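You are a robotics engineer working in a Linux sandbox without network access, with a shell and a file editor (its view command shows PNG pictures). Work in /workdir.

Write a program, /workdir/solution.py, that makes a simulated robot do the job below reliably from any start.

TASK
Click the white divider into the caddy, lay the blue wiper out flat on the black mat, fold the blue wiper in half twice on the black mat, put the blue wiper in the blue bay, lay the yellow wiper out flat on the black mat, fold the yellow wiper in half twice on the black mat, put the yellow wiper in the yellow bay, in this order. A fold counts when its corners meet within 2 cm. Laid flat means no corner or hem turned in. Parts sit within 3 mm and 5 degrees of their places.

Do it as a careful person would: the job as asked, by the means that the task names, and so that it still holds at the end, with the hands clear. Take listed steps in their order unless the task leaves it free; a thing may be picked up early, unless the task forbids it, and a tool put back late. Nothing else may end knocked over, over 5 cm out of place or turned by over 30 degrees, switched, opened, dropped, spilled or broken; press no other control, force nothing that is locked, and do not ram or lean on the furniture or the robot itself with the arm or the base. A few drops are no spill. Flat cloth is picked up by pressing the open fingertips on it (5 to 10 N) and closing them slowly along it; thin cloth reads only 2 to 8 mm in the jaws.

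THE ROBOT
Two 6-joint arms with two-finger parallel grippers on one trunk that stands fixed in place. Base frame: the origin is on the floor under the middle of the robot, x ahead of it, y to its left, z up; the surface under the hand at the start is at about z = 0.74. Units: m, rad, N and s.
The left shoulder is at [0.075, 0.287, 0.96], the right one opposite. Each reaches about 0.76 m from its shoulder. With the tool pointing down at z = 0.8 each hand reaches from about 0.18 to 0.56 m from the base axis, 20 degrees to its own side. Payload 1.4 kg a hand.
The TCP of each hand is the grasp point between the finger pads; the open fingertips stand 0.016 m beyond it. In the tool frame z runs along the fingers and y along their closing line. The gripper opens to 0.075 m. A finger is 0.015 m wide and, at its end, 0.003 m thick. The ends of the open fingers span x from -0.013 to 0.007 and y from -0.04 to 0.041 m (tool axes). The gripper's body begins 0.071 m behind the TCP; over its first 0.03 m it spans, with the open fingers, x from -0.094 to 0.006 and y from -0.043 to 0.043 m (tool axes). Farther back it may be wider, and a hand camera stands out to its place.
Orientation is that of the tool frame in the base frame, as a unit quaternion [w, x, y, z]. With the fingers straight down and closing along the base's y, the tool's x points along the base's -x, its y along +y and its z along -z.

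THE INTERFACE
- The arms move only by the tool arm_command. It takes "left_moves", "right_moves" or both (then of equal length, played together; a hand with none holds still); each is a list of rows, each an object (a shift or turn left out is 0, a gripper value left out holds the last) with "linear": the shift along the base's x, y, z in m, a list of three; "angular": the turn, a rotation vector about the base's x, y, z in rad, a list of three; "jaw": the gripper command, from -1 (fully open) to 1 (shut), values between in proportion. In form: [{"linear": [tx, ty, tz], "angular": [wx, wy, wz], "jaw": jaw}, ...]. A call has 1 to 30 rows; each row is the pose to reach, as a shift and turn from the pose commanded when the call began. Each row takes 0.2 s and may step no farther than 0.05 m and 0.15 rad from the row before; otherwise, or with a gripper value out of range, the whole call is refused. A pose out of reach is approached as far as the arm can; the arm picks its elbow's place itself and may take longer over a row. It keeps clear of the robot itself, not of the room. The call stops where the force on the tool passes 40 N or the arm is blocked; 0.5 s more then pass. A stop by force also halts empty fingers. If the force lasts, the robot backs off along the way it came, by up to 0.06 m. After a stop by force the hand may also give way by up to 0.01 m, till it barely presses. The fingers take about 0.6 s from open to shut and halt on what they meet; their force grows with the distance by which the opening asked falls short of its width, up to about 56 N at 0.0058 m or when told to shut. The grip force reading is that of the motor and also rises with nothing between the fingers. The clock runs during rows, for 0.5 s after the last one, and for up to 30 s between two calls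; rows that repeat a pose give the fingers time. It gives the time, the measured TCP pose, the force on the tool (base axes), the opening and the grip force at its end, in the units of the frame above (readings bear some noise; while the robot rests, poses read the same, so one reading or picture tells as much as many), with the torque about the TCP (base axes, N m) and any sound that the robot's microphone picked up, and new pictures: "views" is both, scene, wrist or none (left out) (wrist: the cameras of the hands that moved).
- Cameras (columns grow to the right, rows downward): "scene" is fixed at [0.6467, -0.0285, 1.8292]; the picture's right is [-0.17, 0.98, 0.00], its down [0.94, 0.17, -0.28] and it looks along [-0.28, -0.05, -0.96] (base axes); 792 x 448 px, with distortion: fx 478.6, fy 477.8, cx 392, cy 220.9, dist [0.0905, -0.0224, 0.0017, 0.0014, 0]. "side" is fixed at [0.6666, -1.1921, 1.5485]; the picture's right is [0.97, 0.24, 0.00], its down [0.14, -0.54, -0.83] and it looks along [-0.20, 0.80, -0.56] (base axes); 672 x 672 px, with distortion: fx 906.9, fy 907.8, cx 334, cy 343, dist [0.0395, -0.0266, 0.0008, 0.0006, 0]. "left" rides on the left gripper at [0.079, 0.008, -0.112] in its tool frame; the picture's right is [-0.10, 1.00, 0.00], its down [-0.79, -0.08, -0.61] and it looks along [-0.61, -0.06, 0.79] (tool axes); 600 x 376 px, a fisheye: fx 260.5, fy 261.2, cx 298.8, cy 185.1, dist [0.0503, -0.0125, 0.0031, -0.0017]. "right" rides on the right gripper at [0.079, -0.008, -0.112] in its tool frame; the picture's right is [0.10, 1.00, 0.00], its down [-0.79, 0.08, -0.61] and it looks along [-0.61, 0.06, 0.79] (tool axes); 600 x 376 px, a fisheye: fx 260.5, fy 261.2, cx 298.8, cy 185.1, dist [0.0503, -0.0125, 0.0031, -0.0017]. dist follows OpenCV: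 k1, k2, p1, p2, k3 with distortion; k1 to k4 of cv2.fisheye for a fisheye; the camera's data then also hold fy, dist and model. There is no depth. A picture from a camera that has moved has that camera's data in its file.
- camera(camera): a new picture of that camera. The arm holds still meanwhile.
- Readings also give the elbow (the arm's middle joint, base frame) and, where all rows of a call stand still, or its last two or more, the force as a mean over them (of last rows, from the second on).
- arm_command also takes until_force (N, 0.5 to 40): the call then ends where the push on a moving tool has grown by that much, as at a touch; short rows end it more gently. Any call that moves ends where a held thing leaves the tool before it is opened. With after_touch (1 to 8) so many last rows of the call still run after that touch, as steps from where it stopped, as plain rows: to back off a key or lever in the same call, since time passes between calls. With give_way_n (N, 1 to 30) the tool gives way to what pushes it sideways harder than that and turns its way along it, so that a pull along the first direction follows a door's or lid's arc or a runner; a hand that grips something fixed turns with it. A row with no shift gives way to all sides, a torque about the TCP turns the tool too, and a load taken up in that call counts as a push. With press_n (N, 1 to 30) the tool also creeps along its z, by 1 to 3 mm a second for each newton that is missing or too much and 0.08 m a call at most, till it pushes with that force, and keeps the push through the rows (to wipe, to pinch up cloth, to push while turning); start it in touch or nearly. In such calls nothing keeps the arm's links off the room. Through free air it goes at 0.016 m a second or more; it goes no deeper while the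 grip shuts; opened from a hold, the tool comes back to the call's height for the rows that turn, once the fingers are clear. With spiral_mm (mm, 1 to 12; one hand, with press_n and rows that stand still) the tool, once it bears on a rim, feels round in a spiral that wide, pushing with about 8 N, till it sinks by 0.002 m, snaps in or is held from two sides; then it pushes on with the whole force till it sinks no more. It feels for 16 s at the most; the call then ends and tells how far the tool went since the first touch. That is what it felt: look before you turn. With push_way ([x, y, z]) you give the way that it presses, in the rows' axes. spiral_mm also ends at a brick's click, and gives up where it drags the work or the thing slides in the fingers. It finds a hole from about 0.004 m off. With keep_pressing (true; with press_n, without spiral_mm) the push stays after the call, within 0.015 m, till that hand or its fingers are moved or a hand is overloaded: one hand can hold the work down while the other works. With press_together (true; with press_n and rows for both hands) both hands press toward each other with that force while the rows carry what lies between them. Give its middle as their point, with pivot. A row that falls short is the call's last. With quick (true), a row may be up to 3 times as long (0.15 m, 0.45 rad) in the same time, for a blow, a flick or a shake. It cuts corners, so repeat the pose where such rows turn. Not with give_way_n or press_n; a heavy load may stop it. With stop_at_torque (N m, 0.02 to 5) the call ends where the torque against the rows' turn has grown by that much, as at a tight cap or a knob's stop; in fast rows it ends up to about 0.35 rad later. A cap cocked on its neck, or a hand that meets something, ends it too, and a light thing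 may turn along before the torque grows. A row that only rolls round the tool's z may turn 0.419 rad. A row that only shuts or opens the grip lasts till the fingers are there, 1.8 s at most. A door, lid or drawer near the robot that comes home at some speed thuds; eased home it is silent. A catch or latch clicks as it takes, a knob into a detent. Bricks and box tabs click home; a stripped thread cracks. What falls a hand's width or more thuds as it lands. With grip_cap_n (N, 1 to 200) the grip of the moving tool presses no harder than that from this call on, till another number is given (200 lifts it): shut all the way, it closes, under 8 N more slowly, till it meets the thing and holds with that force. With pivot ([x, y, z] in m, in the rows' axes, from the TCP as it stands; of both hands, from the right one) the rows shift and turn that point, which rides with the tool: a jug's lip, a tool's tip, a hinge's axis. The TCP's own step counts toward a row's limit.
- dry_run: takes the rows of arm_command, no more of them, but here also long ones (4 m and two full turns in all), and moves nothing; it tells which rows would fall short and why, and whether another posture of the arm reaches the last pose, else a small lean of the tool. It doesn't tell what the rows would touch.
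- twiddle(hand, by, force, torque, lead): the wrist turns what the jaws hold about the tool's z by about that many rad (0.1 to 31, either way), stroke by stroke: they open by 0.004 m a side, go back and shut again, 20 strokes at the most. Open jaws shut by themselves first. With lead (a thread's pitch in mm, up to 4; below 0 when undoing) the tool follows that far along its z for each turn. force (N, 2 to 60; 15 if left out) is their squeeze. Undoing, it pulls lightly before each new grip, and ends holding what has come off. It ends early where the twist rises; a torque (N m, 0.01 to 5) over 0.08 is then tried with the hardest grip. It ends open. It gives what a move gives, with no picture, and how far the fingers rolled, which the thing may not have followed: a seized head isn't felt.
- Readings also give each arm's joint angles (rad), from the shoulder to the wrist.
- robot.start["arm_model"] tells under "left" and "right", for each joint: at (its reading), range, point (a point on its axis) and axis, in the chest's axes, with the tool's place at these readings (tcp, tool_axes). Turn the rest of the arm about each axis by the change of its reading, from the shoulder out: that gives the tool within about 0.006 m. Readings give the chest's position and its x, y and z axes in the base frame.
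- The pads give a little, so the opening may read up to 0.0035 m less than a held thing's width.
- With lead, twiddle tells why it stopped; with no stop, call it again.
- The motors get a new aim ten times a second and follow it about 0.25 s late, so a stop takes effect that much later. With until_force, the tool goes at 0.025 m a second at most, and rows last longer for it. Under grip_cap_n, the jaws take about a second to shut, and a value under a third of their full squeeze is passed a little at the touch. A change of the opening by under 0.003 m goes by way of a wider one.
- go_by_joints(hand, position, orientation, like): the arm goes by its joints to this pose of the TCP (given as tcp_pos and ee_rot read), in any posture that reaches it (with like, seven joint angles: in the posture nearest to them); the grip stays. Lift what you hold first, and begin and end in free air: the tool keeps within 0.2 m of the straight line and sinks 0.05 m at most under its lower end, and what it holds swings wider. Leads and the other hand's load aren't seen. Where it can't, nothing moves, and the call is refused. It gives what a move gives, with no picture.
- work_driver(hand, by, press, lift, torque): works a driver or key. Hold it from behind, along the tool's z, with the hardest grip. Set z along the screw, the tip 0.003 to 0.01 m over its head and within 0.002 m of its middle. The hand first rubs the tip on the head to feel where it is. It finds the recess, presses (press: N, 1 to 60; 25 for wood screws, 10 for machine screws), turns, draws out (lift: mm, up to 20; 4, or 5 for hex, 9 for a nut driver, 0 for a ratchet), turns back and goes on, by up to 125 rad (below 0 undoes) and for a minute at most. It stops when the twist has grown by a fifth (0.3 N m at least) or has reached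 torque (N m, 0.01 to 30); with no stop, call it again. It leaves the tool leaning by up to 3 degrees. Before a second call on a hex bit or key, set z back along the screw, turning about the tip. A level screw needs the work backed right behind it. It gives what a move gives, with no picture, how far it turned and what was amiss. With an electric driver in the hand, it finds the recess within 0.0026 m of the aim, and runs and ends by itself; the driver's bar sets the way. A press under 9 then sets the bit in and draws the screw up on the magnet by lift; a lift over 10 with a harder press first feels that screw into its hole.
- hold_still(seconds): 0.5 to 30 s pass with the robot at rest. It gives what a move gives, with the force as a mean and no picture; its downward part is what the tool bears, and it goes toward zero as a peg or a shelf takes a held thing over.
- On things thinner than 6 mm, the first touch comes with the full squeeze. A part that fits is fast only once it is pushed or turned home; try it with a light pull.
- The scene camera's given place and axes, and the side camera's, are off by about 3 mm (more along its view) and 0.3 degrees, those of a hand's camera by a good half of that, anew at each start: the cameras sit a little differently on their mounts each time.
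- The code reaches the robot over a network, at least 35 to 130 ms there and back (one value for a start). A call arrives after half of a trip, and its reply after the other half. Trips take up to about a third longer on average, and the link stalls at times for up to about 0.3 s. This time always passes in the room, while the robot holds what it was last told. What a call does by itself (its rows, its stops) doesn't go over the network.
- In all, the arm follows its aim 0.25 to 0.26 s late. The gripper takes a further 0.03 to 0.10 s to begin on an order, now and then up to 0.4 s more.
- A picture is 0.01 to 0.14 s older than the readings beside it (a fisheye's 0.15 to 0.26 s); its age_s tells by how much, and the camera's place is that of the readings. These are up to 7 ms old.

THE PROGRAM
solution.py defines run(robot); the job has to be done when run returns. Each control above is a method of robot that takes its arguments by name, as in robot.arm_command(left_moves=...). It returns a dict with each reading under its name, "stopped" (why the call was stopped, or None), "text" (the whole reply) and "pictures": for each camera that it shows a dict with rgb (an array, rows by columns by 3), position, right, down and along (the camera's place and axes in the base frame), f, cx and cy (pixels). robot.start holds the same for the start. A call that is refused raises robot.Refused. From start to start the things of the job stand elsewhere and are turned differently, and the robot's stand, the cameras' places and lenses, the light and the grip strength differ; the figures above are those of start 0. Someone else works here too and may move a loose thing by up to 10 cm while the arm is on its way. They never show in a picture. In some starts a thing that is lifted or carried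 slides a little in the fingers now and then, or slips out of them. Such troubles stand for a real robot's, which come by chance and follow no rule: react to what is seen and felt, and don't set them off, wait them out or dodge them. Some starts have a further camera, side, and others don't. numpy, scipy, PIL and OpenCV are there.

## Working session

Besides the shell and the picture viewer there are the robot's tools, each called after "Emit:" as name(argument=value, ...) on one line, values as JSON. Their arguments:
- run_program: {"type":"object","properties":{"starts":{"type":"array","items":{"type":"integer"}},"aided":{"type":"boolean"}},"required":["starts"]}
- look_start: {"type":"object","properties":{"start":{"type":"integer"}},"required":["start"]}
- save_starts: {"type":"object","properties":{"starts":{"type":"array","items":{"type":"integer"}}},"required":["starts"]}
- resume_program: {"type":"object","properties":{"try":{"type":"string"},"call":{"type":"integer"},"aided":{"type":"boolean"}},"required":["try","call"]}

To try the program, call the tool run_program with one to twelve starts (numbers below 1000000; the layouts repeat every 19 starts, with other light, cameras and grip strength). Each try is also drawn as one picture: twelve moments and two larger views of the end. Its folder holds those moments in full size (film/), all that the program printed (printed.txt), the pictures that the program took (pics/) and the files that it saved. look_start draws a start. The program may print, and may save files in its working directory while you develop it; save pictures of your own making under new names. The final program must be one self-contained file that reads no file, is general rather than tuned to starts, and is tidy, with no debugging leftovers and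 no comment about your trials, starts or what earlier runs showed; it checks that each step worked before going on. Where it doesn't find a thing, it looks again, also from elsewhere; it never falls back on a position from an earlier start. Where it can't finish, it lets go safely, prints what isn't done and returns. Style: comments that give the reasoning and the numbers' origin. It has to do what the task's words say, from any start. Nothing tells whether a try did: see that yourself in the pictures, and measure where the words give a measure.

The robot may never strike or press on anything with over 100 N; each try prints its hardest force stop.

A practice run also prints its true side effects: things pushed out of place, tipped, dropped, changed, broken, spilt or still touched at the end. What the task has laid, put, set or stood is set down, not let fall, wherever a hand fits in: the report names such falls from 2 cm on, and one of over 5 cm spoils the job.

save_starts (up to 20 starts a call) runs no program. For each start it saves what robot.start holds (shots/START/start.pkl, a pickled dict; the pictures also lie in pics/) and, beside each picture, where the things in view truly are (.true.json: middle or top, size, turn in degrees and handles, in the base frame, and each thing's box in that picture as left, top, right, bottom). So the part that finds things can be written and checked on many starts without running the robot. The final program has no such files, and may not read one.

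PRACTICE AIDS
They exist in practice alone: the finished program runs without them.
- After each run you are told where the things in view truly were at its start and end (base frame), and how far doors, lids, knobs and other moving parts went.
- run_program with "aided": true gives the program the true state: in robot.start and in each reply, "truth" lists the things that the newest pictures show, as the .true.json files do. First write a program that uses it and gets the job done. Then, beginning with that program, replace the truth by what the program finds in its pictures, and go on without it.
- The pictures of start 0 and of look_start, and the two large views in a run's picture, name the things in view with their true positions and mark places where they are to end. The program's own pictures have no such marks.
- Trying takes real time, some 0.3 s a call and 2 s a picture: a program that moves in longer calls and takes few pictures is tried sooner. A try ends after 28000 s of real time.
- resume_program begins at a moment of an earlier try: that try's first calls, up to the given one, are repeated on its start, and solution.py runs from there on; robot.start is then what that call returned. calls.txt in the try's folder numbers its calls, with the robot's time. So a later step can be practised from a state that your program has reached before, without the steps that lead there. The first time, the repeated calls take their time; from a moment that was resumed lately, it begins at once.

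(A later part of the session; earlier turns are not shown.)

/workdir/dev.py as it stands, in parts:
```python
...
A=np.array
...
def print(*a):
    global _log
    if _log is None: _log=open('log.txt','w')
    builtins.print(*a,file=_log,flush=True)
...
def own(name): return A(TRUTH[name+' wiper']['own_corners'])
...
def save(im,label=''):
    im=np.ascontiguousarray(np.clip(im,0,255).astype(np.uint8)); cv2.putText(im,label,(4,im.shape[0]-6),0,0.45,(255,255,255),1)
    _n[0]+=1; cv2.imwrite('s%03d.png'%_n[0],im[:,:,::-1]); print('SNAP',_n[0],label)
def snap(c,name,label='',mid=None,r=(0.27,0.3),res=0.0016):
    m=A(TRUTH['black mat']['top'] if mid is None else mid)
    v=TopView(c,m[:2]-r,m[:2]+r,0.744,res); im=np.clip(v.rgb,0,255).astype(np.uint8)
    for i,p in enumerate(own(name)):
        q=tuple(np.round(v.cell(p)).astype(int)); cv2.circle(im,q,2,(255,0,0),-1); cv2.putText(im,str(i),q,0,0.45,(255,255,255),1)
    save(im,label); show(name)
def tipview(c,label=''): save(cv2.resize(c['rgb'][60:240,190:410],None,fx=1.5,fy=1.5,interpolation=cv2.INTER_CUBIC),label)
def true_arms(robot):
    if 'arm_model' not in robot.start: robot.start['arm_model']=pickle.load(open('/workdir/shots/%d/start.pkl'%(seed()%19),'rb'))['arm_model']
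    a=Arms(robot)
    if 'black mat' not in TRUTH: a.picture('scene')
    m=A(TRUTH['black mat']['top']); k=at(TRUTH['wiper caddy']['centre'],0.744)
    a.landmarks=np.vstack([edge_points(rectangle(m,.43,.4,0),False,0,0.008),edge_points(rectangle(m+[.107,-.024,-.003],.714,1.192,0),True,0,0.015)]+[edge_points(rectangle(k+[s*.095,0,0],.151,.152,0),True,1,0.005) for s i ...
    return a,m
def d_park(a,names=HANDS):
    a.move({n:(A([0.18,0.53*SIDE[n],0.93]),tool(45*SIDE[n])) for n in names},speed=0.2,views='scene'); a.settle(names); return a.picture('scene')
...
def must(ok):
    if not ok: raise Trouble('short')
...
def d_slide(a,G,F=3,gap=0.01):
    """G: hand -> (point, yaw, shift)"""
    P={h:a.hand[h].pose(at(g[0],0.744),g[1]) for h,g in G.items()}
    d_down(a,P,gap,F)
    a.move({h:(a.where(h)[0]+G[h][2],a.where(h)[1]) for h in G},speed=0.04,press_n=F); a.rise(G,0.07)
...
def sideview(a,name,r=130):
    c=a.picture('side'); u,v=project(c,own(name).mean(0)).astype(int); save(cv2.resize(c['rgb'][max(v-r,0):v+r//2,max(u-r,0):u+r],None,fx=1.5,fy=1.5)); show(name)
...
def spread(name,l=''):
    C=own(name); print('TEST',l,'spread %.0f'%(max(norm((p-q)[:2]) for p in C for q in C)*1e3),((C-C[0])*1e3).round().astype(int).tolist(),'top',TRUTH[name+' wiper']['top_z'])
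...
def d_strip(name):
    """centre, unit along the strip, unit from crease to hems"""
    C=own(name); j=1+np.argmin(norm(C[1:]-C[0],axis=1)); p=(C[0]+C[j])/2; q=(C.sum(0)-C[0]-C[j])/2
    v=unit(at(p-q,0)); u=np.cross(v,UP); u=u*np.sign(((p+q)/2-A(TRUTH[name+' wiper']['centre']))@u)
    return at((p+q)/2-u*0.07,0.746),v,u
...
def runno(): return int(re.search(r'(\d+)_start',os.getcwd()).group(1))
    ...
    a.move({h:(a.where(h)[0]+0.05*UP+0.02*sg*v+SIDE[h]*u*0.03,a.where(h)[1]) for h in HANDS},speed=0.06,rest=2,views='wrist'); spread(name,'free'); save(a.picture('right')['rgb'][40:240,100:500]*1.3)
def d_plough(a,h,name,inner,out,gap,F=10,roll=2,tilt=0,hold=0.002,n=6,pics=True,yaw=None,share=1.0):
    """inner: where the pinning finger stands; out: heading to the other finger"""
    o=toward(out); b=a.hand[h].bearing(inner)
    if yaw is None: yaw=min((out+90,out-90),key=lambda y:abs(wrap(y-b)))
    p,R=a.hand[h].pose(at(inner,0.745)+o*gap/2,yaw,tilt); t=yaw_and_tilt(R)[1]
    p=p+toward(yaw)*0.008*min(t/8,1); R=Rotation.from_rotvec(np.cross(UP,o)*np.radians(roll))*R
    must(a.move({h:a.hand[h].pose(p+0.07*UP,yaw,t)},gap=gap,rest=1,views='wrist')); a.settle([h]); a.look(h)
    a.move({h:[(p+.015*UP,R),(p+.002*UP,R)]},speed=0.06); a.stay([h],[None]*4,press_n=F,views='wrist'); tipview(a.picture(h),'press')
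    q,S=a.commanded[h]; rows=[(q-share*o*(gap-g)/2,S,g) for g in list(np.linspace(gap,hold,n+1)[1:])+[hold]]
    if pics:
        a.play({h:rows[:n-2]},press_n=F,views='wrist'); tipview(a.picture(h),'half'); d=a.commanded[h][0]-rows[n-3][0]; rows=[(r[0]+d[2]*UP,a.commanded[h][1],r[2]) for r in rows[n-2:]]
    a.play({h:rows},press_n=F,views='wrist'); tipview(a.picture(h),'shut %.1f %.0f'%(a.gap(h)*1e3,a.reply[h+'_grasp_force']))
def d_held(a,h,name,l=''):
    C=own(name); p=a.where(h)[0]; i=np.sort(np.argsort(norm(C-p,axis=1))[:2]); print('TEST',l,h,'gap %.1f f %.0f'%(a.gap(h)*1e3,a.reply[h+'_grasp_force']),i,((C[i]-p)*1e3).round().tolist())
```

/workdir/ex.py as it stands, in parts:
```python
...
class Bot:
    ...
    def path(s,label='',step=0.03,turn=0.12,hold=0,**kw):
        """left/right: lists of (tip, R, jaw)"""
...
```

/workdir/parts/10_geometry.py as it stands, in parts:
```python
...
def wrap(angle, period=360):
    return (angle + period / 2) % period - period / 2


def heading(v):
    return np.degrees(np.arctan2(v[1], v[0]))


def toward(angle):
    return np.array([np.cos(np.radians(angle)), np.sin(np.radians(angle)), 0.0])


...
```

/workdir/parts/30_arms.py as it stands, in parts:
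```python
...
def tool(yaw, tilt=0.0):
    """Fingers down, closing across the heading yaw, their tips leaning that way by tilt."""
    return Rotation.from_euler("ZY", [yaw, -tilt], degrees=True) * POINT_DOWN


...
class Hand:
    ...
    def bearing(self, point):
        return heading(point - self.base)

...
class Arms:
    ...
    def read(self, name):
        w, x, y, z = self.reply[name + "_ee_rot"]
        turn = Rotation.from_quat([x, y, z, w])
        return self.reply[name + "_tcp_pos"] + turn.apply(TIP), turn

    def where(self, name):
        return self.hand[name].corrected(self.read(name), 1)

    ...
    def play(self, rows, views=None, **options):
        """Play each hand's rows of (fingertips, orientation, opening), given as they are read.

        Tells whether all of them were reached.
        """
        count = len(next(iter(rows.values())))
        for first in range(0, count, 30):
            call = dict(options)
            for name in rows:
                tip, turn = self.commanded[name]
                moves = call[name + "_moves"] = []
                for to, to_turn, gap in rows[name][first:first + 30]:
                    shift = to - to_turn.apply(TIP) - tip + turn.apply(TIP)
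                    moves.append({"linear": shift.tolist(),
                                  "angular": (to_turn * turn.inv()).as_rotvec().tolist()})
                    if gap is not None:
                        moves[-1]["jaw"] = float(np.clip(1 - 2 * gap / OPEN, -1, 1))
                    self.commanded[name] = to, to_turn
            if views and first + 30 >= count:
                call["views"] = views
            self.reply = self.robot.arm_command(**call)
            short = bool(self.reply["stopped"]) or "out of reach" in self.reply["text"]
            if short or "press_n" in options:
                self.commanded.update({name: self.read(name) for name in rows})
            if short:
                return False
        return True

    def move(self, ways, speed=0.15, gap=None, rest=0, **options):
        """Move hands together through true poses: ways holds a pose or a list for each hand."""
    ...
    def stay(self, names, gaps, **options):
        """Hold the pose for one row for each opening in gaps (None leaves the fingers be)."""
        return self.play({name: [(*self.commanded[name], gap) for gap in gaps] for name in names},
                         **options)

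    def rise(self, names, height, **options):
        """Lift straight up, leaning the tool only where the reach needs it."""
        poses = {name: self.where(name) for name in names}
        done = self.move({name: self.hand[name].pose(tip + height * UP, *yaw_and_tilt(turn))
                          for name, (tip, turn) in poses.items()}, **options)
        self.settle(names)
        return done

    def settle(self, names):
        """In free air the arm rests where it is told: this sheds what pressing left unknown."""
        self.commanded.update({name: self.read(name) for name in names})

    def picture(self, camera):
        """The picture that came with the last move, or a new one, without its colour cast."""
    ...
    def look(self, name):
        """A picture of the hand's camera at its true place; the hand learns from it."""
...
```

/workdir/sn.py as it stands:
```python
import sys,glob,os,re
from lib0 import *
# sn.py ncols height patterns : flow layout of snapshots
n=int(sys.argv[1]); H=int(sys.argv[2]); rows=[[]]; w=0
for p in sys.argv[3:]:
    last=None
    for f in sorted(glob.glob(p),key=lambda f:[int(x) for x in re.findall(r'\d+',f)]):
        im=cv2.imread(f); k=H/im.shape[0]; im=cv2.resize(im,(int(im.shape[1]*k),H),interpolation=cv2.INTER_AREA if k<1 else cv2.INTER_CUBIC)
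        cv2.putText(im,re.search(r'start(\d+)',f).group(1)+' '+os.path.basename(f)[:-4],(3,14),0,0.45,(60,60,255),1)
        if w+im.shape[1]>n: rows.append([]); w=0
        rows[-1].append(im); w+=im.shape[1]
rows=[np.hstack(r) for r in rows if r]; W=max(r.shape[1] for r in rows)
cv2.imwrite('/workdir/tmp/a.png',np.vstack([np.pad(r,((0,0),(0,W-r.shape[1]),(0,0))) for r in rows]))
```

```bash
/workdir/lg '03[56]' 270 'TEST|TRUTH|>>|Error|line '
```

```text
14:09:05
TEST shut right gap 4.2 f 14 [1 2] [[2.0, -1.0, 3.0], [-0.0, 3.0, 12.0]]
TEST up right gap 4.2 f 12 [1 2] [[2.0, 1.0, 3.0], [-1.0, 4.0, 12.0]]
   TRUTH blue [[0.58, -0.134, 0.744], [0.303, -0.136, 0.746], [0.309, -0.134, 0.761], [0.576, -0.137, 0.746]] 0.5 0.767
      >> stopped in row 4 (right hand): the force on the tool passed its limit at 46 N (the readings are from after the stop); the commanded pose is now the measured one
  File "/workdir/dev.py", line 36, in g
  File "solution.py", line 9, in run
  File "/workdir/dev.py", line 211, in d_plough
  File "/workdir/parts/30_arms.py", line 160, in play
  File "/workdir/dev.py", line 18, in f
TEST shut right gap 3.8 f 23 [1 2] [[-4.0, -15.0, 3.0], [-3.0, -14.0, 19.0]]
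TEST up right gap 3.3 f 20 [1 2] [[-2.0, -16.0, 2.0], [-2.0, -15.0, 18.0]]
   TRUTH blue [[0.579, -0.136, 0.744], [0.31, -0.146, 0.755], [0.319, -0.155, 0.76], [0.57, -0.141, 0.745]] 0.49 0.764
TEST shut right gap 2.8 f 26 [0 3] [[-48.0, -33.0, -52.0], [-64.0, -57.0, -43.0]]
TEST up right gap 2.9 f 25 [0 3] [[-5.0, -13.0, -18.0], [-10.0, -36.0, -7.0]]
   TRUTH blue [[0.524, -0.131, 0.744], [0.305, -0.148, 0.752], [0.309, -0.152, 0.762], [0.514, -0.141, 0.746]] 0.42 0.771
81 215.6 s arm_command
86 224.9 s arm_command
```

View /workdir/tmp/a.png

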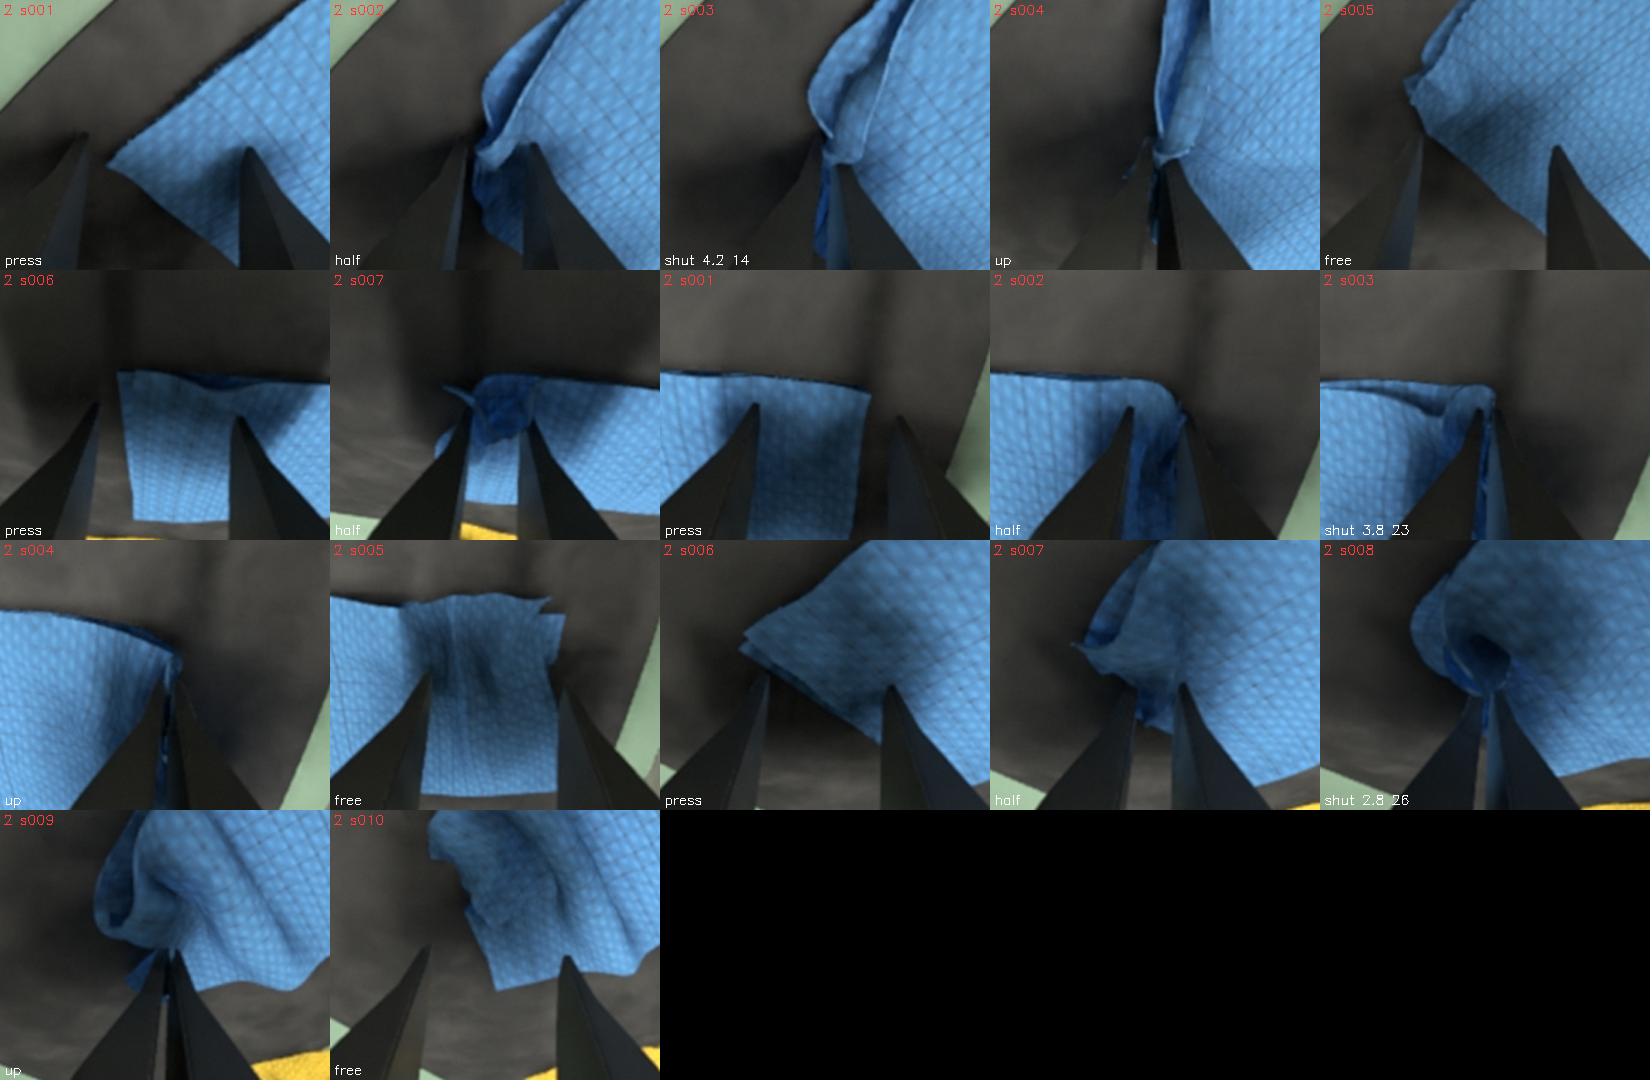

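```bash
cd /workdir; grep -E "^#" runs/036*/log.txt | sed -n '10,15p' | cut -c1-120; cat >> dev.py <<'E'
def d_foldP(a,name,bite=0.032,out=0.012,hold=0.003,F=8,mg=0.018,tilt=dict(left=25,right=25),roll=2,x0=0.36,taut=0.002,share=0.9):
    c,v,u=d_strip(name); u=u*np.sign(u[1]); v=v*np.sign(v[0]); C=own(name); held=np.argsort(C@v)[:2]; free=np.argsort(C@v)[2:]; gap=bite+out
    def see(l,w=100,hs=HANDS): save(np.hstack([a.picture(h)['rgb'][40:250,300-w:300+w]*1.4 for h in hs]),l); print('TEST',l,a.gap('left'),a.gap('right'),a.reply['left_grasp_force'],a.reply['right_grasp_force'],own(name).tolist())
    p0=c+v*((C[held].mean(0)-c)@v+bite)
    P={h:(p0-v*gap/2+SIDE[h]*u*(0.07-mg-0.008*min(tilt[h]/8,1)),Rotation.from_rotvec(-u*np.radians(roll))*tool(heading(-SIDE[h]*u),tilt[h])) for h in HANDS}
    must(a.move({h:(p+0.07*UP+SIDE[h]*u*0.01,R) for h,(p,R) in P.items()},gap=gap,rest=1,views='wrist')); a.settle(P); [a.look(h) for h in P]
    must(a.move({h:[(p+.015*UP,R),(p+.001*UP,R)] for h,(p,R) in P.items()},speed=0.06)); a.stay(P,[None]*4,press_n=F,views='wrist'); see('press')
    a.play({h:[(a.commanded[h][0]+share*v*(gap-g)/2,a.commanded[h][1],g) for g in list(np.linspace(gap,hold,7)[1:])+[hold]] for h in HANDS},press_n=F,views='wrist'); see('shut')
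    P={h:(p+v*gap/2,R) for h,(p,R) in P.items()}; L=0.285-bite
    def go(*ws): return {h:[(p+UP*z+(x-p0[0])*v+SIDE[h]*u*taut,R) for x,z in ws] for h,(p,R) in P.items()}
    must(a.move(go((p0[0],0.02),(x0+0.04,L*0.7),(x0-0.03,L+0.03)),speed=0.1,rest=4,views='wrist')); see('hang')
    must(a.move(go((x0-0.02,L),(x0+0.14,L-0.125)),speed=0.07,rest=2,views='wrist')); a.settle(HANDS); [a.look(h) for h in HANDS]; see('half',200,['right'])
    e=own(name)[free].mean(0); xe=p0[0]+(e-p0)@v+bite-0.005; du=(e-p0)@u+0.07; print('TEST xe',xe,du)
    P={h:(p+du*u,R) for h,(p,R) in P.items()}
    must(a.move(go((xe+0.04,L-0.16),(xe,0.03),(xe,0.008)),speed=0.06,rest=2,views='wrist')); see('down',200,['right'])
    a.play({h:[(a.commanded[h][0]-v*g/2,a.commanded[h][1],g) for g in(0.015,0.03,0.045,0.045)] for h in HANDS},views='wrist'); see('open',200,['right'])
    a.rise(HANDS,0.06,speed=0.06,views='wrist'); see('off',200); spread(name,'free')
E
cat > solution.py <<'E'
import sys; sys.path.insert(0,'/workdir')
from dev import *
@guard
def run(robot):
    a,m=true_arms(robot); name='blue'; d_foldP(a,name,**{37:{},38:dict(tilt=dict(left=38,right=6),mg=0.015)}[runno()])
E
```

```text
#10 d_plough t213(+2.4) | r [0.5544, -0.1209, 0.8212] F[4.3, 0.6, 0.6] gap 45.4 g0
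#11 d_plough t215(+2.0) | r [0.5431, -0.1163, 0.7427] F[3.6, 1.8, -1.6] gap 45.4 g0
#12 d_plough/stay t216(+1.4) | r [0.5628, -0.1067, 0.748] F[0.96, -0.48, 6.37] gap 44.9 g0
#13 d_plough t218(+1.7) | r [0.5836, -0.0858, 0.7797] F[-2.4, -3.1, 32.9] gap 19.4 g0
#14 d_plough t219(+1.2) | r [0.5708, -0.0824, 0.7932] F[3.4, 0.4, 26.6] gap 2.8 g26
#15 rise t221(+2.0) | r [0.5027, -0.1127, 0.7982] F[-4.67, -1.22, 0.08] gap 2.9 g25
```

Emit:
resume_program(try="023_start2", call=68, aided=true)

```text
start 2: the program ran to its end; ended at 191 s after 1 calls; force stops 0; side effects: none; picture: runs/037_start2/film.png
truly, at the start (base frame, m): white divider middle [0.424, -0.333, 0.771], turned 2.0 degrees; blue wiper middle [0.321, 0.248, 0.762], its own corners [[0.276, 0.338, 0.741], [0.282, 0.236, 0.741], [0.331, 0.142, 0.741], [0.39, 0.315, 0.743]], 30% lying open; black mat top [0.47, -0.09, 0.743], turned -90.0 degrees; blue bay top [0.356, -0.46, 0.744], turned -90.0 degrees; yellow wiper middle [0.576, 0.195, 0.758], its own corners [[0.566, 0.26, 0.741], [0.625, 0.181, 0.741], [0.621, 0.081, 0.744], [0.458, 0.233, 0.741]], 33% lying open; yellow bay top [0.544, -0.46, 0.744], turned -90.0 degrees; wiper caddy middle [0.45, -0.46, 0.758], turned -90.0 degrees
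truly, at the end (base frame, m): white divider middle [0.424, -0.333, 0.771], turned 2.0 degrees; blue wiper middle [0.436, -0.074, 0.745], its own corners [[0.585, -0.132, 0.744], [0.298, -0.145, 0.744], [0.296, -0.147, 0.75], [0.581, -0.135, 0.746]], 50% lying open; black mat top [0.47, -0.09, 0.743], turned -90.0 degrees; blue bay top [0.356, -0.46, 0.744], turned -90.0 degrees; yellow wiper middle [0.576, 0.195, 0.758], its own corners [[0.566, 0.26, 0.741], [0.625, 0.181, 0.741], [0.621, 0.081, 0.744], [0.458, 0.233, 0.741]], 33% lying open; yellow bay top [0.544, -0.46, 0.744], turned -90.0 degrees; wiper caddy middle [0.45, -0.46, 0.758], turned -90.0 degrees
EXC
```

Emit:
resume_program(try="023_start2", call=68, aided=true)

```text
start 2: the program ran to its end; ended at 191 s after 1 calls; force stops 0; side effects: none; picture: runs/038_start2/film.png
truly, at the start (base frame, m): white divider middle [0.424, -0.333, 0.771], turned 2.0 degrees; blue wiper middle [0.321, 0.248, 0.762], its own corners [[0.276, 0.338, 0.741], [0.282, 0.236, 0.741], [0.331, 0.142, 0.741], [0.39, 0.315, 0.743]], 30% lying open; black mat top [0.47, -0.09, 0.743], turned -90.0 degrees; blue bay top [0.356, -0.46, 0.744], turned -90.0 degrees; yellow wiper middle [0.576, 0.195, 0.758], its own corners [[0.566, 0.26, 0.741], [0.625, 0.181, 0.741], [0.621, 0.081, 0.744], [0.458, 0.233, 0.741]], 33% lying open; yellow bay top [0.544, -0.46, 0.744], turned -90.0 degrees; wiper caddy middle [0.45, -0.46, 0.758], turned -90.0 degrees
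truly, at the end (base frame, m): white divider middle [0.424, -0.333, 0.771], turned 2.0 degrees; blue wiper middle [0.436, -0.074, 0.745], its own corners [[0.585, -0.132, 0.744], [0.298, -0.145, 0.744], [0.296, -0.147, 0.75], [0.581, -0.135, 0.746]], 50% lying open; black mat top [0.47, -0.09, 0.743], turned -90.0 degrees; blue bay top [0.356, -0.46, 0.744], turned -90.0 degrees; yellow wiper middle [0.576, 0.195, 0.758], its own corners [[0.566, 0.26, 0.741], [0.625, 0.181, 0.741], [0.621, 0.081, 0.744], [0.458, 0.233, 0.741]], 33% lying open; yellow bay top [0.544, -0.46, 0.744], turned -90.0 degrees; wiper caddy middle [0.45, -0.46, 0.758], turned -90.0 degrees
EXC
```

```bash
/workdir/lg '03[78]' 200 'TEST|>>|Error|line '
```

```text
14:11:20
      >> left hand out of reach, approached as far as the arm can: row 10 (row 10: the arm would meet the robot's body; short by 0.028 m and 0.122 rad)
  File "/workdir/dev.py", line 36, in g
  File "solution.py", line 5, in run
  File "/workdir/dev.py", line 219, in d_foldP
  File "/workdir/dev.py", line 88, in must
      >> left hand out of reach, approached as far as the arm can: row 9 (row 9: the arm would meet the robot's body; short by 0.013 m and 0.052 rad)
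  File "/workdir/dev.py", line 36, in g
  File "solution.py", line 5, in run
  File "/workdir/dev.py", line 219, in d_foldP
  File "/workdir/dev.py", line 88, in must
69 190.8 s arm_command
69 190.6 s arm_commandTraceback (most recent call last):
  File "/workdir/sn.py", line 12, in <module>
    rows=[np.hstack(r) for r in rows if r]; W=max(r.shape[1] for r in rows)
                                              ~~~^^^^^^^^^^^^^^^^^^^^^^^^^^
ValueError: max() iterable argument is empty
```

View /workdir/tmp/a.png

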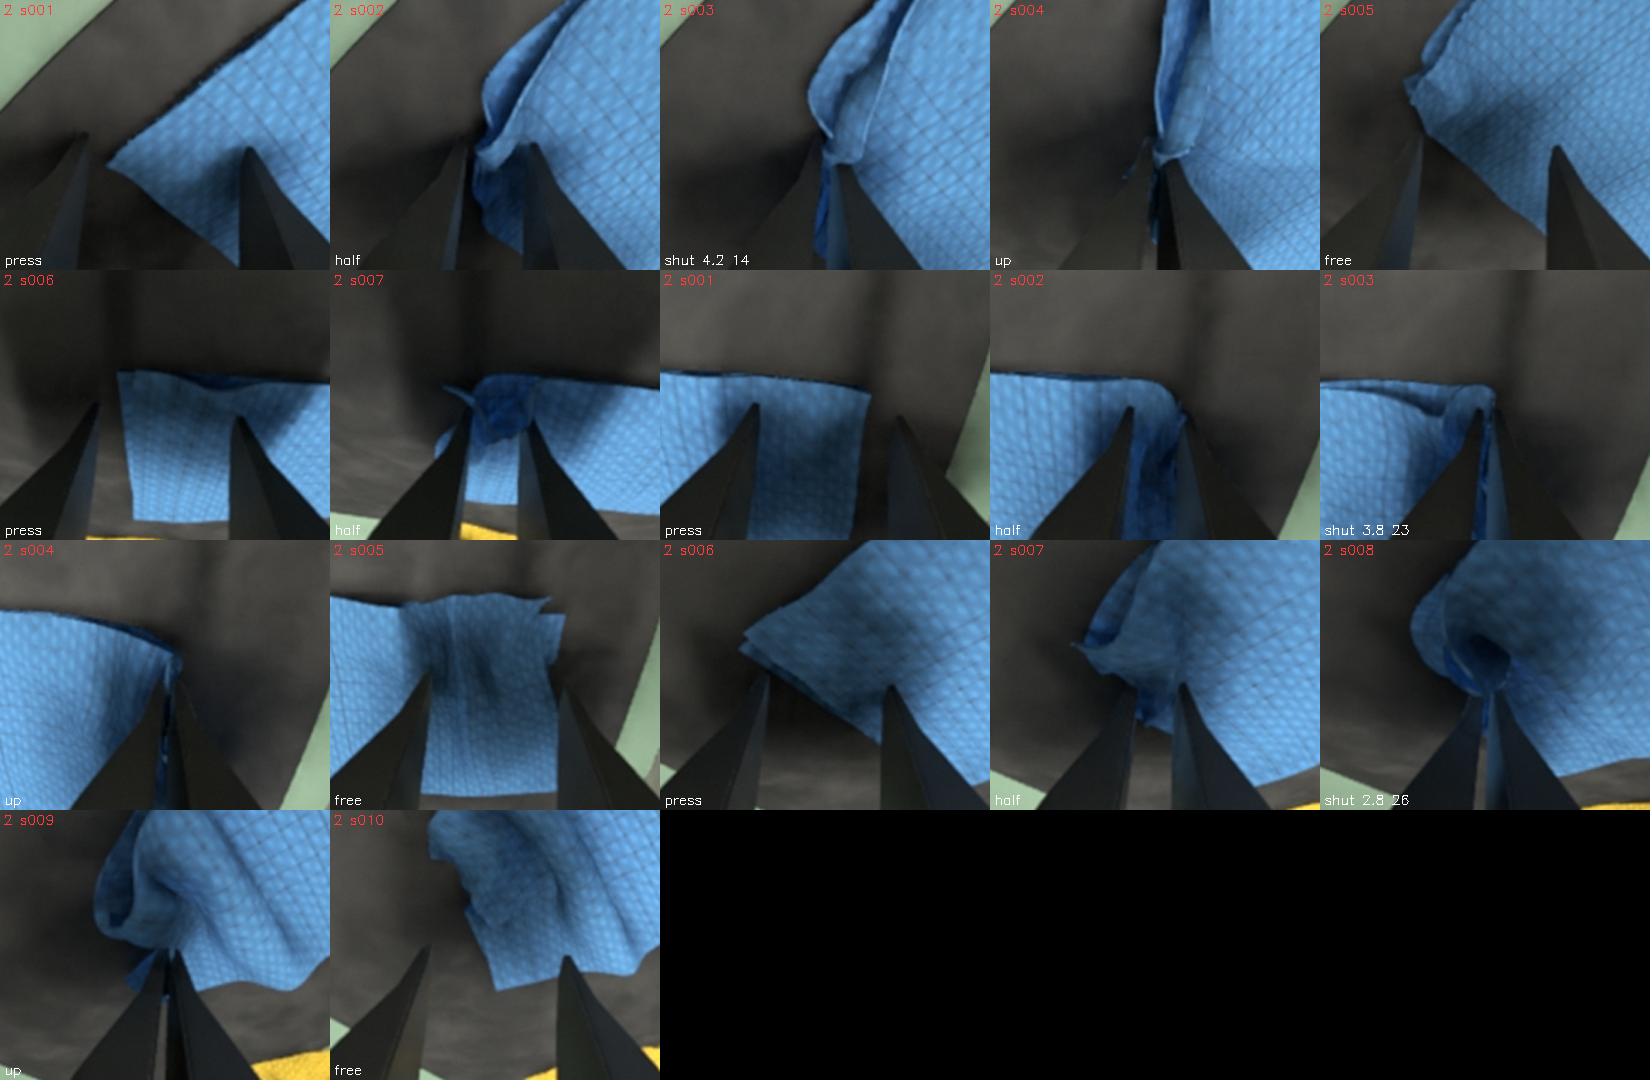

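```bash
cd /workdir; python3 - <<'E'
s=open('parts/30_arms.py').read()
s=s.replace("""        count = len(next(iter(rows.values())))
""","""        count = len(next(iter(rows.values())))
        if "press_n" in options:
            options["push_way"] = [0, 0, -1]  # along leaning fingers it would skid
""")
open('parts/30_arms.py','w').write(s)
s=open('sn.py').read()
s=s.replace("rows=[np.hstack(r) for r in rows if r]","rows=[np.hstack(r) for r in rows if r] or [np.zeros((8,8,3),np.uint8)]")
open('sn.py','w').write(s)
E
cat > solution.py <<'E'
import sys; sys.path.insert(0,'/workdir')
from dev import *
@guard
def run(robot):
    a,m=true_arms(robot); name='blue'
    c,v,u=d_strip(name); d_slide(a,{'right':(c,0,A([0.045,0,0]))},gap=0.07); d_park(a)
    d_foldP(a,name)
E
```

```text
(no output)
```

Emit:
resume_program(try="023_start2", call=68, aided=true)

```text
start 2: the program ran to its end; ended at 215 s after 11 calls; force stops 0; side effects: wiper blue is still touched; picture: runs/039_start2/film.png
truly, at the start (base frame, m): white divider middle [0.424, -0.333, 0.771], turned 2.0 degrees; blue wiper middle [0.321, 0.248, 0.762], its own corners [[0.276, 0.338, 0.741], [0.282, 0.236, 0.741], [0.331, 0.142, 0.741], [0.39, 0.315, 0.743]], 30% lying open; black mat top [0.47, -0.09, 0.743], turned -90.0 degrees; blue bay top [0.356, -0.46, 0.744], turned -90.0 degrees; yellow wiper middle [0.576, 0.195, 0.758], its own corners [[0.566, 0.26, 0.741], [0.625, 0.181, 0.741], [0.621, 0.081, 0.744], [0.458, 0.233, 0.741]], 33% lying open; yellow bay top [0.544, -0.46, 0.744], turned -90.0 degrees; wiper caddy middle [0.45, -0.46, 0.758], turned -90.0 degrees
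truly, at the end (base frame, m): white divider middle [0.424, -0.333, 0.771], turned 2.0 degrees; blue wiper middle [0.466, -0.074, 0.746], its own corners [[0.614, -0.131, 0.744], [0.336, -0.145, 0.744], [0.361, -0.145, 0.756], [0.61, -0.133, 0.746]], 50% lying open; black mat top [0.47, -0.09, 0.743], turned -90.0 degrees; blue bay top [0.356, -0.46, 0.744], turned -90.0 degrees; yellow wiper middle [0.576, 0.195, 0.758], its own corners [[0.566, 0.26, 0.741], [0.625, 0.181, 0.741], [0.621, 0.081, 0.744], [0.458, 0.233, 0.741]], 33% lying open; yellow bay top [0.544, -0.46, 0.744], turned -90.0 degrees; wiper caddy middle [0.45, -0.46, 0.758], turned -90.0 degrees
EXC
```

```bash
/workdir/lg '039' 200 'TEST|>>|Error|line |#'
```

```text
14:14:43
#1 d_slide/d_down t193(+4.6) | r [0.436, -0.0686, 0.8287] F[-3.4, -1.5, 0.2] gap 69.8 g0
#2 d_slide/d_down t195(+2.0) | r [0.4367, -0.0752, 0.7624] F[0.1, 0.2, 0.9] gap 69.8 g0
#3 d_slide/d_down/stay t196(+1.4) | r [0.4365, -0.075, 0.7613] F[1.25, 0.46, 4.26] gap 69.8 g0
#4 d_slide t198(+1.8) | r [0.4766, -0.0767, 0.7576] F[-5.0, -2.6, 1.2] gap 69.8 g0
#5 d_slide/rise t199(+1.3) | r [0.4782, -0.0762, 0.8216] F[-0.7, -0.8, -1.3] gap 69.8 g0
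#6 d_park t203(+3.4) | l [0.176, 0.5264, 0.9461] F[-0.5, 0.5, 0.8] gap 29.5 g0 | r [0.1819, -0.5205, 0.9542] F[-0.3, 0.2, 0.0] gap 69.8 g0
#7 d_foldP t208(+5.0) | l [0.3372, -0.0126, 0.8285] F[-2.3, 2.0, 0.0] gap 43.8 g0 | r [0.3425, -0.145, 0.8273] F[-2.5, -1.3, 0.3] gap 43.9 g0
#8 d_foldP t210(+2.1) | l [0.3292, -0.0104, 0.7595] F[-6.2, 13.0, 16.0] gap 43.4 g0 | r [0.3358, -0.1503, 0.7564] F[-4.3, -10.2, 17.4] gap 43.6 g0
#9 d_foldP/stay t211(+1.4) | l [0.3293, -0.0105, 0.7601] F[-4.53, 10.96, 10.06] gap 43.5 g0 | r [0.3359, -0.1506, 0.7569] F[-1.25, -8.7, 10.47] gap 43.8 g0
TEST press 0.0435 0.0438 0.0 0.0 [[0.617, -0.134, 0.744], [0.334, -0.148, 0.744], [0.333, -0.149, 0.752], [0.613, -0.137, 0.746]]
#10 d_foldP t214(+2.6) | l [0.3435, -0.0106, 0.7604] F[-4.8, 9.9, 10.5] gap 3.2 g6 | r [0.3539, -0.1489, 0.7577] F[-1.9, -10.5, 10.3] gap 2.8 g2
TEST shut 0.0032 0.0028 5.8 2.1 [[0.614, -0.131, 0.744], [0.345, -0.143, 0.744], [0.358, -0.143, 0.753], [0.61, -0.133, 0.746]]
#11 d_foldP t215(+1.1) | l [0.3477, -0.0087, 0.7641] F[0.6, 0.4, 0.7] gap 2.2 g0 | r [0.3582, -0.1515, 0.7604] F[0.0, -0.2, 0.9] gap 2.7 g2
      >> stopped in row 3 (left hand): the held thing left the tool; the commanded pose is now the measured one
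  File "/workdir/dev.py", line 36, in g
  File "solution.py", line 7, in run
  File "/workdir/dev.py", line 224, in d_foldP
  File "/workdir/dev.py", line 88, in must
79 214.8 s arm_command
```

View /workdir/tmp/a.png

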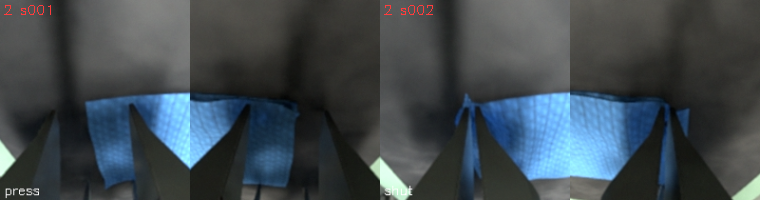

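```bash
cd /workdir; python3 - <<'E'
s=open('dev.py').read()
i=s.index('def d_foldP'); s=s[:i]
i=s.index('def d_plough'); j=s.index('def d_held')
s=s[:i]+'''def d_plough(a,h,pin,out,gap,F=8,roll=2,hold=0.002,n=5,share=0.9,yaw=None):
    """pin: where the pinning finger stands; out: heading to the other finger"""
    o=toward(out); b=a.hand[h].bearing(pin)
    if yaw is None: yaw=min((out+90,out-90),key=lambda y:abs(wrap(y-b)))
    p=at(pin,0.745)+o*gap/2; R=Rotation.from_rotvec(np.cross(UP,o)*np.radians(roll))*tool(yaw)
    must(a.move({h:(p+0.07*UP,R)},gap=gap,rest=1,views='wrist')); a.settle([h]); a.look(h)
    must(a.move({h:[(p+.015*UP,R),(p+.002*UP,R)]},speed=0.06)); a.stay([h],[None]*4,press_n=F,views='wrist'); tipview(a.picture(h),'press')
    q,S=a.commanded[h]
    a.play({h:[(q-share*o*(gap-g)/2,S,g) for g in list(np.linspace(gap,hold,n+1)[1:])+[hold]]},press_n=F,views='wrist'); tipview(a.picture(h),'shut %.1f %.0f'%(a.gap(h)*1e3,a.reply[h+'_grasp_force']))
    return yaw
def lean(R,to,deg): return Rotation.from_rotvec(np.cross(UP,toward(to))*np.radians(deg))*R  # the wrist goes toward the heading
'''+s[j:]+'''def d_foldQ(a,name,way=180,bite=0.026,out=0.014,mg=0.018,x0=0.38,zrel=0.018):
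    c,v,u=d_strip(name); u=u*np.sign(u[1]); v=v*np.sign(v[0]); C=own(name); held=np.argsort(C@v)[:2]; free=np.argsort(C@v)[2:]; gap=bite+out; H=heading(v); K=at(C[held].mean(0),0.745)
    def see(l,w=100,hs=HANDS): save(np.hstack([a.picture(h)['rgb'][30:260,300-w:300+w]*1.4 for h in hs]),l); print('TEST',l,a.gap('left'),a.gap('right'),a.reply['left_grasp_force'],a.reply['right_grasp_force'],own(name).tolist())
    pl=K+v*mg+u*(0.14-bite); yl=d_plough(a,'left',pl,H+90,gap); RL=lean(tool(yl),H+90,35)
    must(a.move({'left':(pl+0.006*UP,RL)}))
    bx,by={180:(bite,mg),225:(bite*0.9,bite*0.9),270:(mg,bite)}[way]; pr=K+v*bx+u*by
    yr=d_plough(a,'right',pr,H+way,gap+0.008*(way==225)); RR=lean(tool(yr),H-90,{180:0,225:15,270:20}[way])
    P={'left':(pl,RL if way==180 else lean(tool(yl),H+90,25)),'right':(pr,RR)}
    def go(*ws): return {h:[(p+UP*z+(x-pr[0])*v,lean(R,180,t)) for x,z,t in ws] for h,(p,R) in P.items()}
    L=0.285-bx
    must(a.move(go((pr[0],0.02,0),(x0+0.04,L*0.7,15),(x0-0.03,L+0.025,25)),speed=0.1,rest=4,views='wrist')); see('hang'); sideview(a,name,190)
    must(a.move(go((x0-0.02,L-0.005,25),(x0+0.13,L-0.125,20)),speed=0.07,rest=2,views='wrist')); a.settle(HANDS); [a.look(h) for h in HANDS]; see('half',200,['right'])
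    e=own(name)[free].mean(0); xe=pr[0]+(e-K)@v; du=(e-K)@u; print('TEST xe',xe,du)
    P={h:(p+du*u,R) for h,(p,R) in P.items()}
    must(a.move(go((xe+0.05,L-0.165,8),(xe+0.005,0.04,0),(xe,zrel,0)),speed=0.06,rest=2,views='wrist')); see('down',200,['right'])
    o={'left':u,'right':toward(H+way)}
    a.play({h:[(a.commanded[h][0]+o[h]*g/2+UP*g*0.2*(h=='left'),a.commanded[h][1],g) for g in(0.015,0.03,0.045,0.045)] for h in HANDS},views='wrist'); see('open',200,['right'])
    a.move({h:(a.where(h)[0]+0.06*UP+0.02*SIDE[h]*u,a.where(h)[1]) for h in HANDS},speed=0.06,views='wrist'); see('off',150); spread(name,'free'); snap(d_park(a),name); sideview(a,name)
'''
open('dev.py','w').write(s)
E
cat > solution.py <<'E'
import sys; sys.path.insert(0,'/workdir')
from dev import *
@guard
def run(robot):
    a,m=true_arms(robot); name='blue'; d_foldQ(a,name,way={40:180,41:270}[runno()])
E
```

```text
(no output)
```

Emit:
resume_program(try="039_start2", call=74, aided=true)

```text
start 2: the program ran to its end; ended at 248 s after 18 calls; force stops 0; side effects: none; picture: runs/040_start2/film.png
truly, at the start (base frame, m): white divider middle [0.424, -0.333, 0.771], turned 2.0 degrees; blue wiper middle [0.321, 0.248, 0.762], its own corners [[0.276, 0.338, 0.741], [0.282, 0.236, 0.741], [0.331, 0.142, 0.741], [0.39, 0.315, 0.743]], 30% lying open; black mat top [0.47, -0.09, 0.743], turned -90.0 degrees; blue bay top [0.356, -0.46, 0.744], turned -90.0 degrees; yellow wiper middle [0.576, 0.195, 0.758], its own corners [[0.566, 0.26, 0.741], [0.625, 0.181, 0.741], [0.621, 0.081, 0.744], [0.458, 0.233, 0.741]], 33% lying open; yellow bay top [0.544, -0.46, 0.744], turned -90.0 degrees; wiper caddy middle [0.45, -0.46, 0.758], turned -90.0 degrees
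truly, at the end (base frame, m): white divider middle [0.424, -0.333, 0.771], turned 2.0 degrees; blue wiper middle [0.445, -0.025, 0.749], its own corners [[0.375, -0.08, 0.745], [0.364, -0.083, 0.744], [0.365, -0.079, 0.751], [0.395, -0.094, 0.746]], 28% lying open; black mat top [0.47, -0.09, 0.743], turned -90.0 degrees; blue bay top [0.356, -0.46, 0.744], turned -90.0 degrees; yellow wiper middle [0.576, 0.195, 0.758], its own corners [[0.566, 0.26, 0.741], [0.625, 0.181, 0.741], [0.621, 0.081, 0.744], [0.458, 0.233, 0.741]], 33% lying open; yellow bay top [0.544, -0.46, 0.744], turned -90.0 degrees; wiper caddy middle [0.45, -0.46, 0.758], turned -90.0 degrees; folded blue t-shirt middle [0.452, 0.801, 0.769], turned -89.0 degrees; folded blue t-shirt middle [0.46, 0.792, 0.749], turned -91.0 degrees
```

Emit:
resume_program(try="039_start2", call=74, aided=true)

```text
start 2: the program ran to its end; ended at 244 s after 18 calls; force stops 0; side effects: none; picture: runs/041_start2/film.png
truly, at the start (base frame, m): white divider middle [0.424, -0.333, 0.771], turned 2.0 degrees; blue wiper middle [0.321, 0.248, 0.762], its own corners [[0.276, 0.338, 0.741], [0.282, 0.236, 0.741], [0.331, 0.142, 0.741], [0.39, 0.315, 0.743]], 30% lying open; black mat top [0.47, -0.09, 0.743], turned -90.0 degrees; blue bay top [0.356, -0.46, 0.744], turned -90.0 degrees; yellow wiper middle [0.576, 0.195, 0.758], its own corners [[0.566, 0.26, 0.741], [0.625, 0.181, 0.741], [0.621, 0.081, 0.744], [0.458, 0.233, 0.741]], 33% lying open; yellow bay top [0.544, -0.46, 0.744], turned -90.0 degrees; wiper caddy middle [0.45, -0.46, 0.758], turned -90.0 degrees
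truly, at the end (base frame, m): white divider middle [0.424, -0.333, 0.771], turned 2.0 degrees; blue wiper middle [0.502, -0.072, 0.749], its own corners [[0.42, -0.115, 0.745], [0.438, -0.13, 0.744], [0.433, -0.14, 0.763], [0.463, -0.155, 0.747]], 29% lying open; black mat top [0.47, -0.09, 0.743], turned -90.0 degrees; blue bay top [0.356, -0.46, 0.744], turned -90.0 degrees; yellow wiper middle [0.576, 0.195, 0.758], its own corners [[0.566, 0.26, 0.741], [0.625, 0.181, 0.741], [0.621, 0.081, 0.744], [0.458, 0.233, 0.741]], 33% lying open; yellow bay top [0.544, -0.46, 0.744], turned -90.0 degrees; wiper caddy middle [0.45, -0.46, 0.758], turned -90.0 degrees; folded blue t-shirt middle [0.452, 0.801, 0.769], turned -89.0 degrees; folded blue t-shirt middle [0.46, 0.792, 0.749], turned -91.0 degrees
```

```bash
/workdir/lg '04[01]' 190 'TEST|>>|Error|line '
```

```text
14:18:15
TEST hang 0.0021 0.0035 22.7 9.0 [[0.356, -0.067, 0.762], [0.352, -0.142, 1.026], [0.352, -0.143, 1.028], [0.359, -0.087, 0.773]]
TEST half 0.0021 0.0035 22.1 9.4 [[0.37, -0.074, 0.745], [0.512, -0.143, 0.872], [0.512, -0.143, 0.873], [0.387, -0.091, 0.747]]
TEST xe 0.4066345654320572 0.06383468929467397
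TEST down 0.0021 0.0035 22.1 8.9 [[0.376, -0.08, 0.746], [0.403, -0.082, 0.762], [0.404, -0.083, 0.763], [0.395, -0.094, 0.744]]
TEST open 0.0449 0.0455 0.1 0.2 [[0.375, -0.08, 0.745], [0.364, -0.083, 0.744], [0.365, -0.079, 0.751], [0.395, -0.094, 0.746]]
TEST off 0.0449 0.0455 0.1 0.1 [[0.375, -0.08, 0.745], [0.364, -0.083, 0.744], [0.365, -0.079, 0.751], [0.395, -0.094, 0.746]]
TEST free spread 34 [[0, 0, 0], [-11, -3, -1], [-10, 1, 6], [20, -14, 1]] top 0.763
TEST hang 0.0026 0.0035 16.8 9.6 [[0.35, -0.14, 0.805], [0.343, -0.118, 1.028], [0.333, -0.128, 1.029], [0.355, -0.158, 0.826]]
TEST half 0.0026 0.0035 17.4 9.7 [[0.423, -0.123, 0.746], [0.499, -0.116, 0.872], [0.49, -0.126, 0.874], [0.465, -0.159, 0.747]]
TEST xe 0.46101121413869095 0.002380450664855049
TEST down 0.0026 0.0035 16.8 10.2 [[0.423, -0.122, 0.746], [0.448, -0.118, 0.759], [0.441, -0.128, 0.764], [0.465, -0.159, 0.747]]
TEST open 0.045 0.0448 0.1 0.1 [[0.42, -0.115, 0.745], [0.438, -0.13, 0.744], [0.433, -0.14, 0.763], [0.463, -0.155, 0.747]]
TEST off 0.045 0.0448 0.1 0.2 [[0.42, -0.115, 0.745], [0.438, -0.13, 0.744], [0.433, -0.14, 0.763], [0.463, -0.155, 0.747]]
TEST free spread 59 [[0, 0, 0], [18, -15, -1], [13, -25, 18], [43, -40, 2]] top 0.769
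92 247.5 s camera
92 244.4 s camera
```

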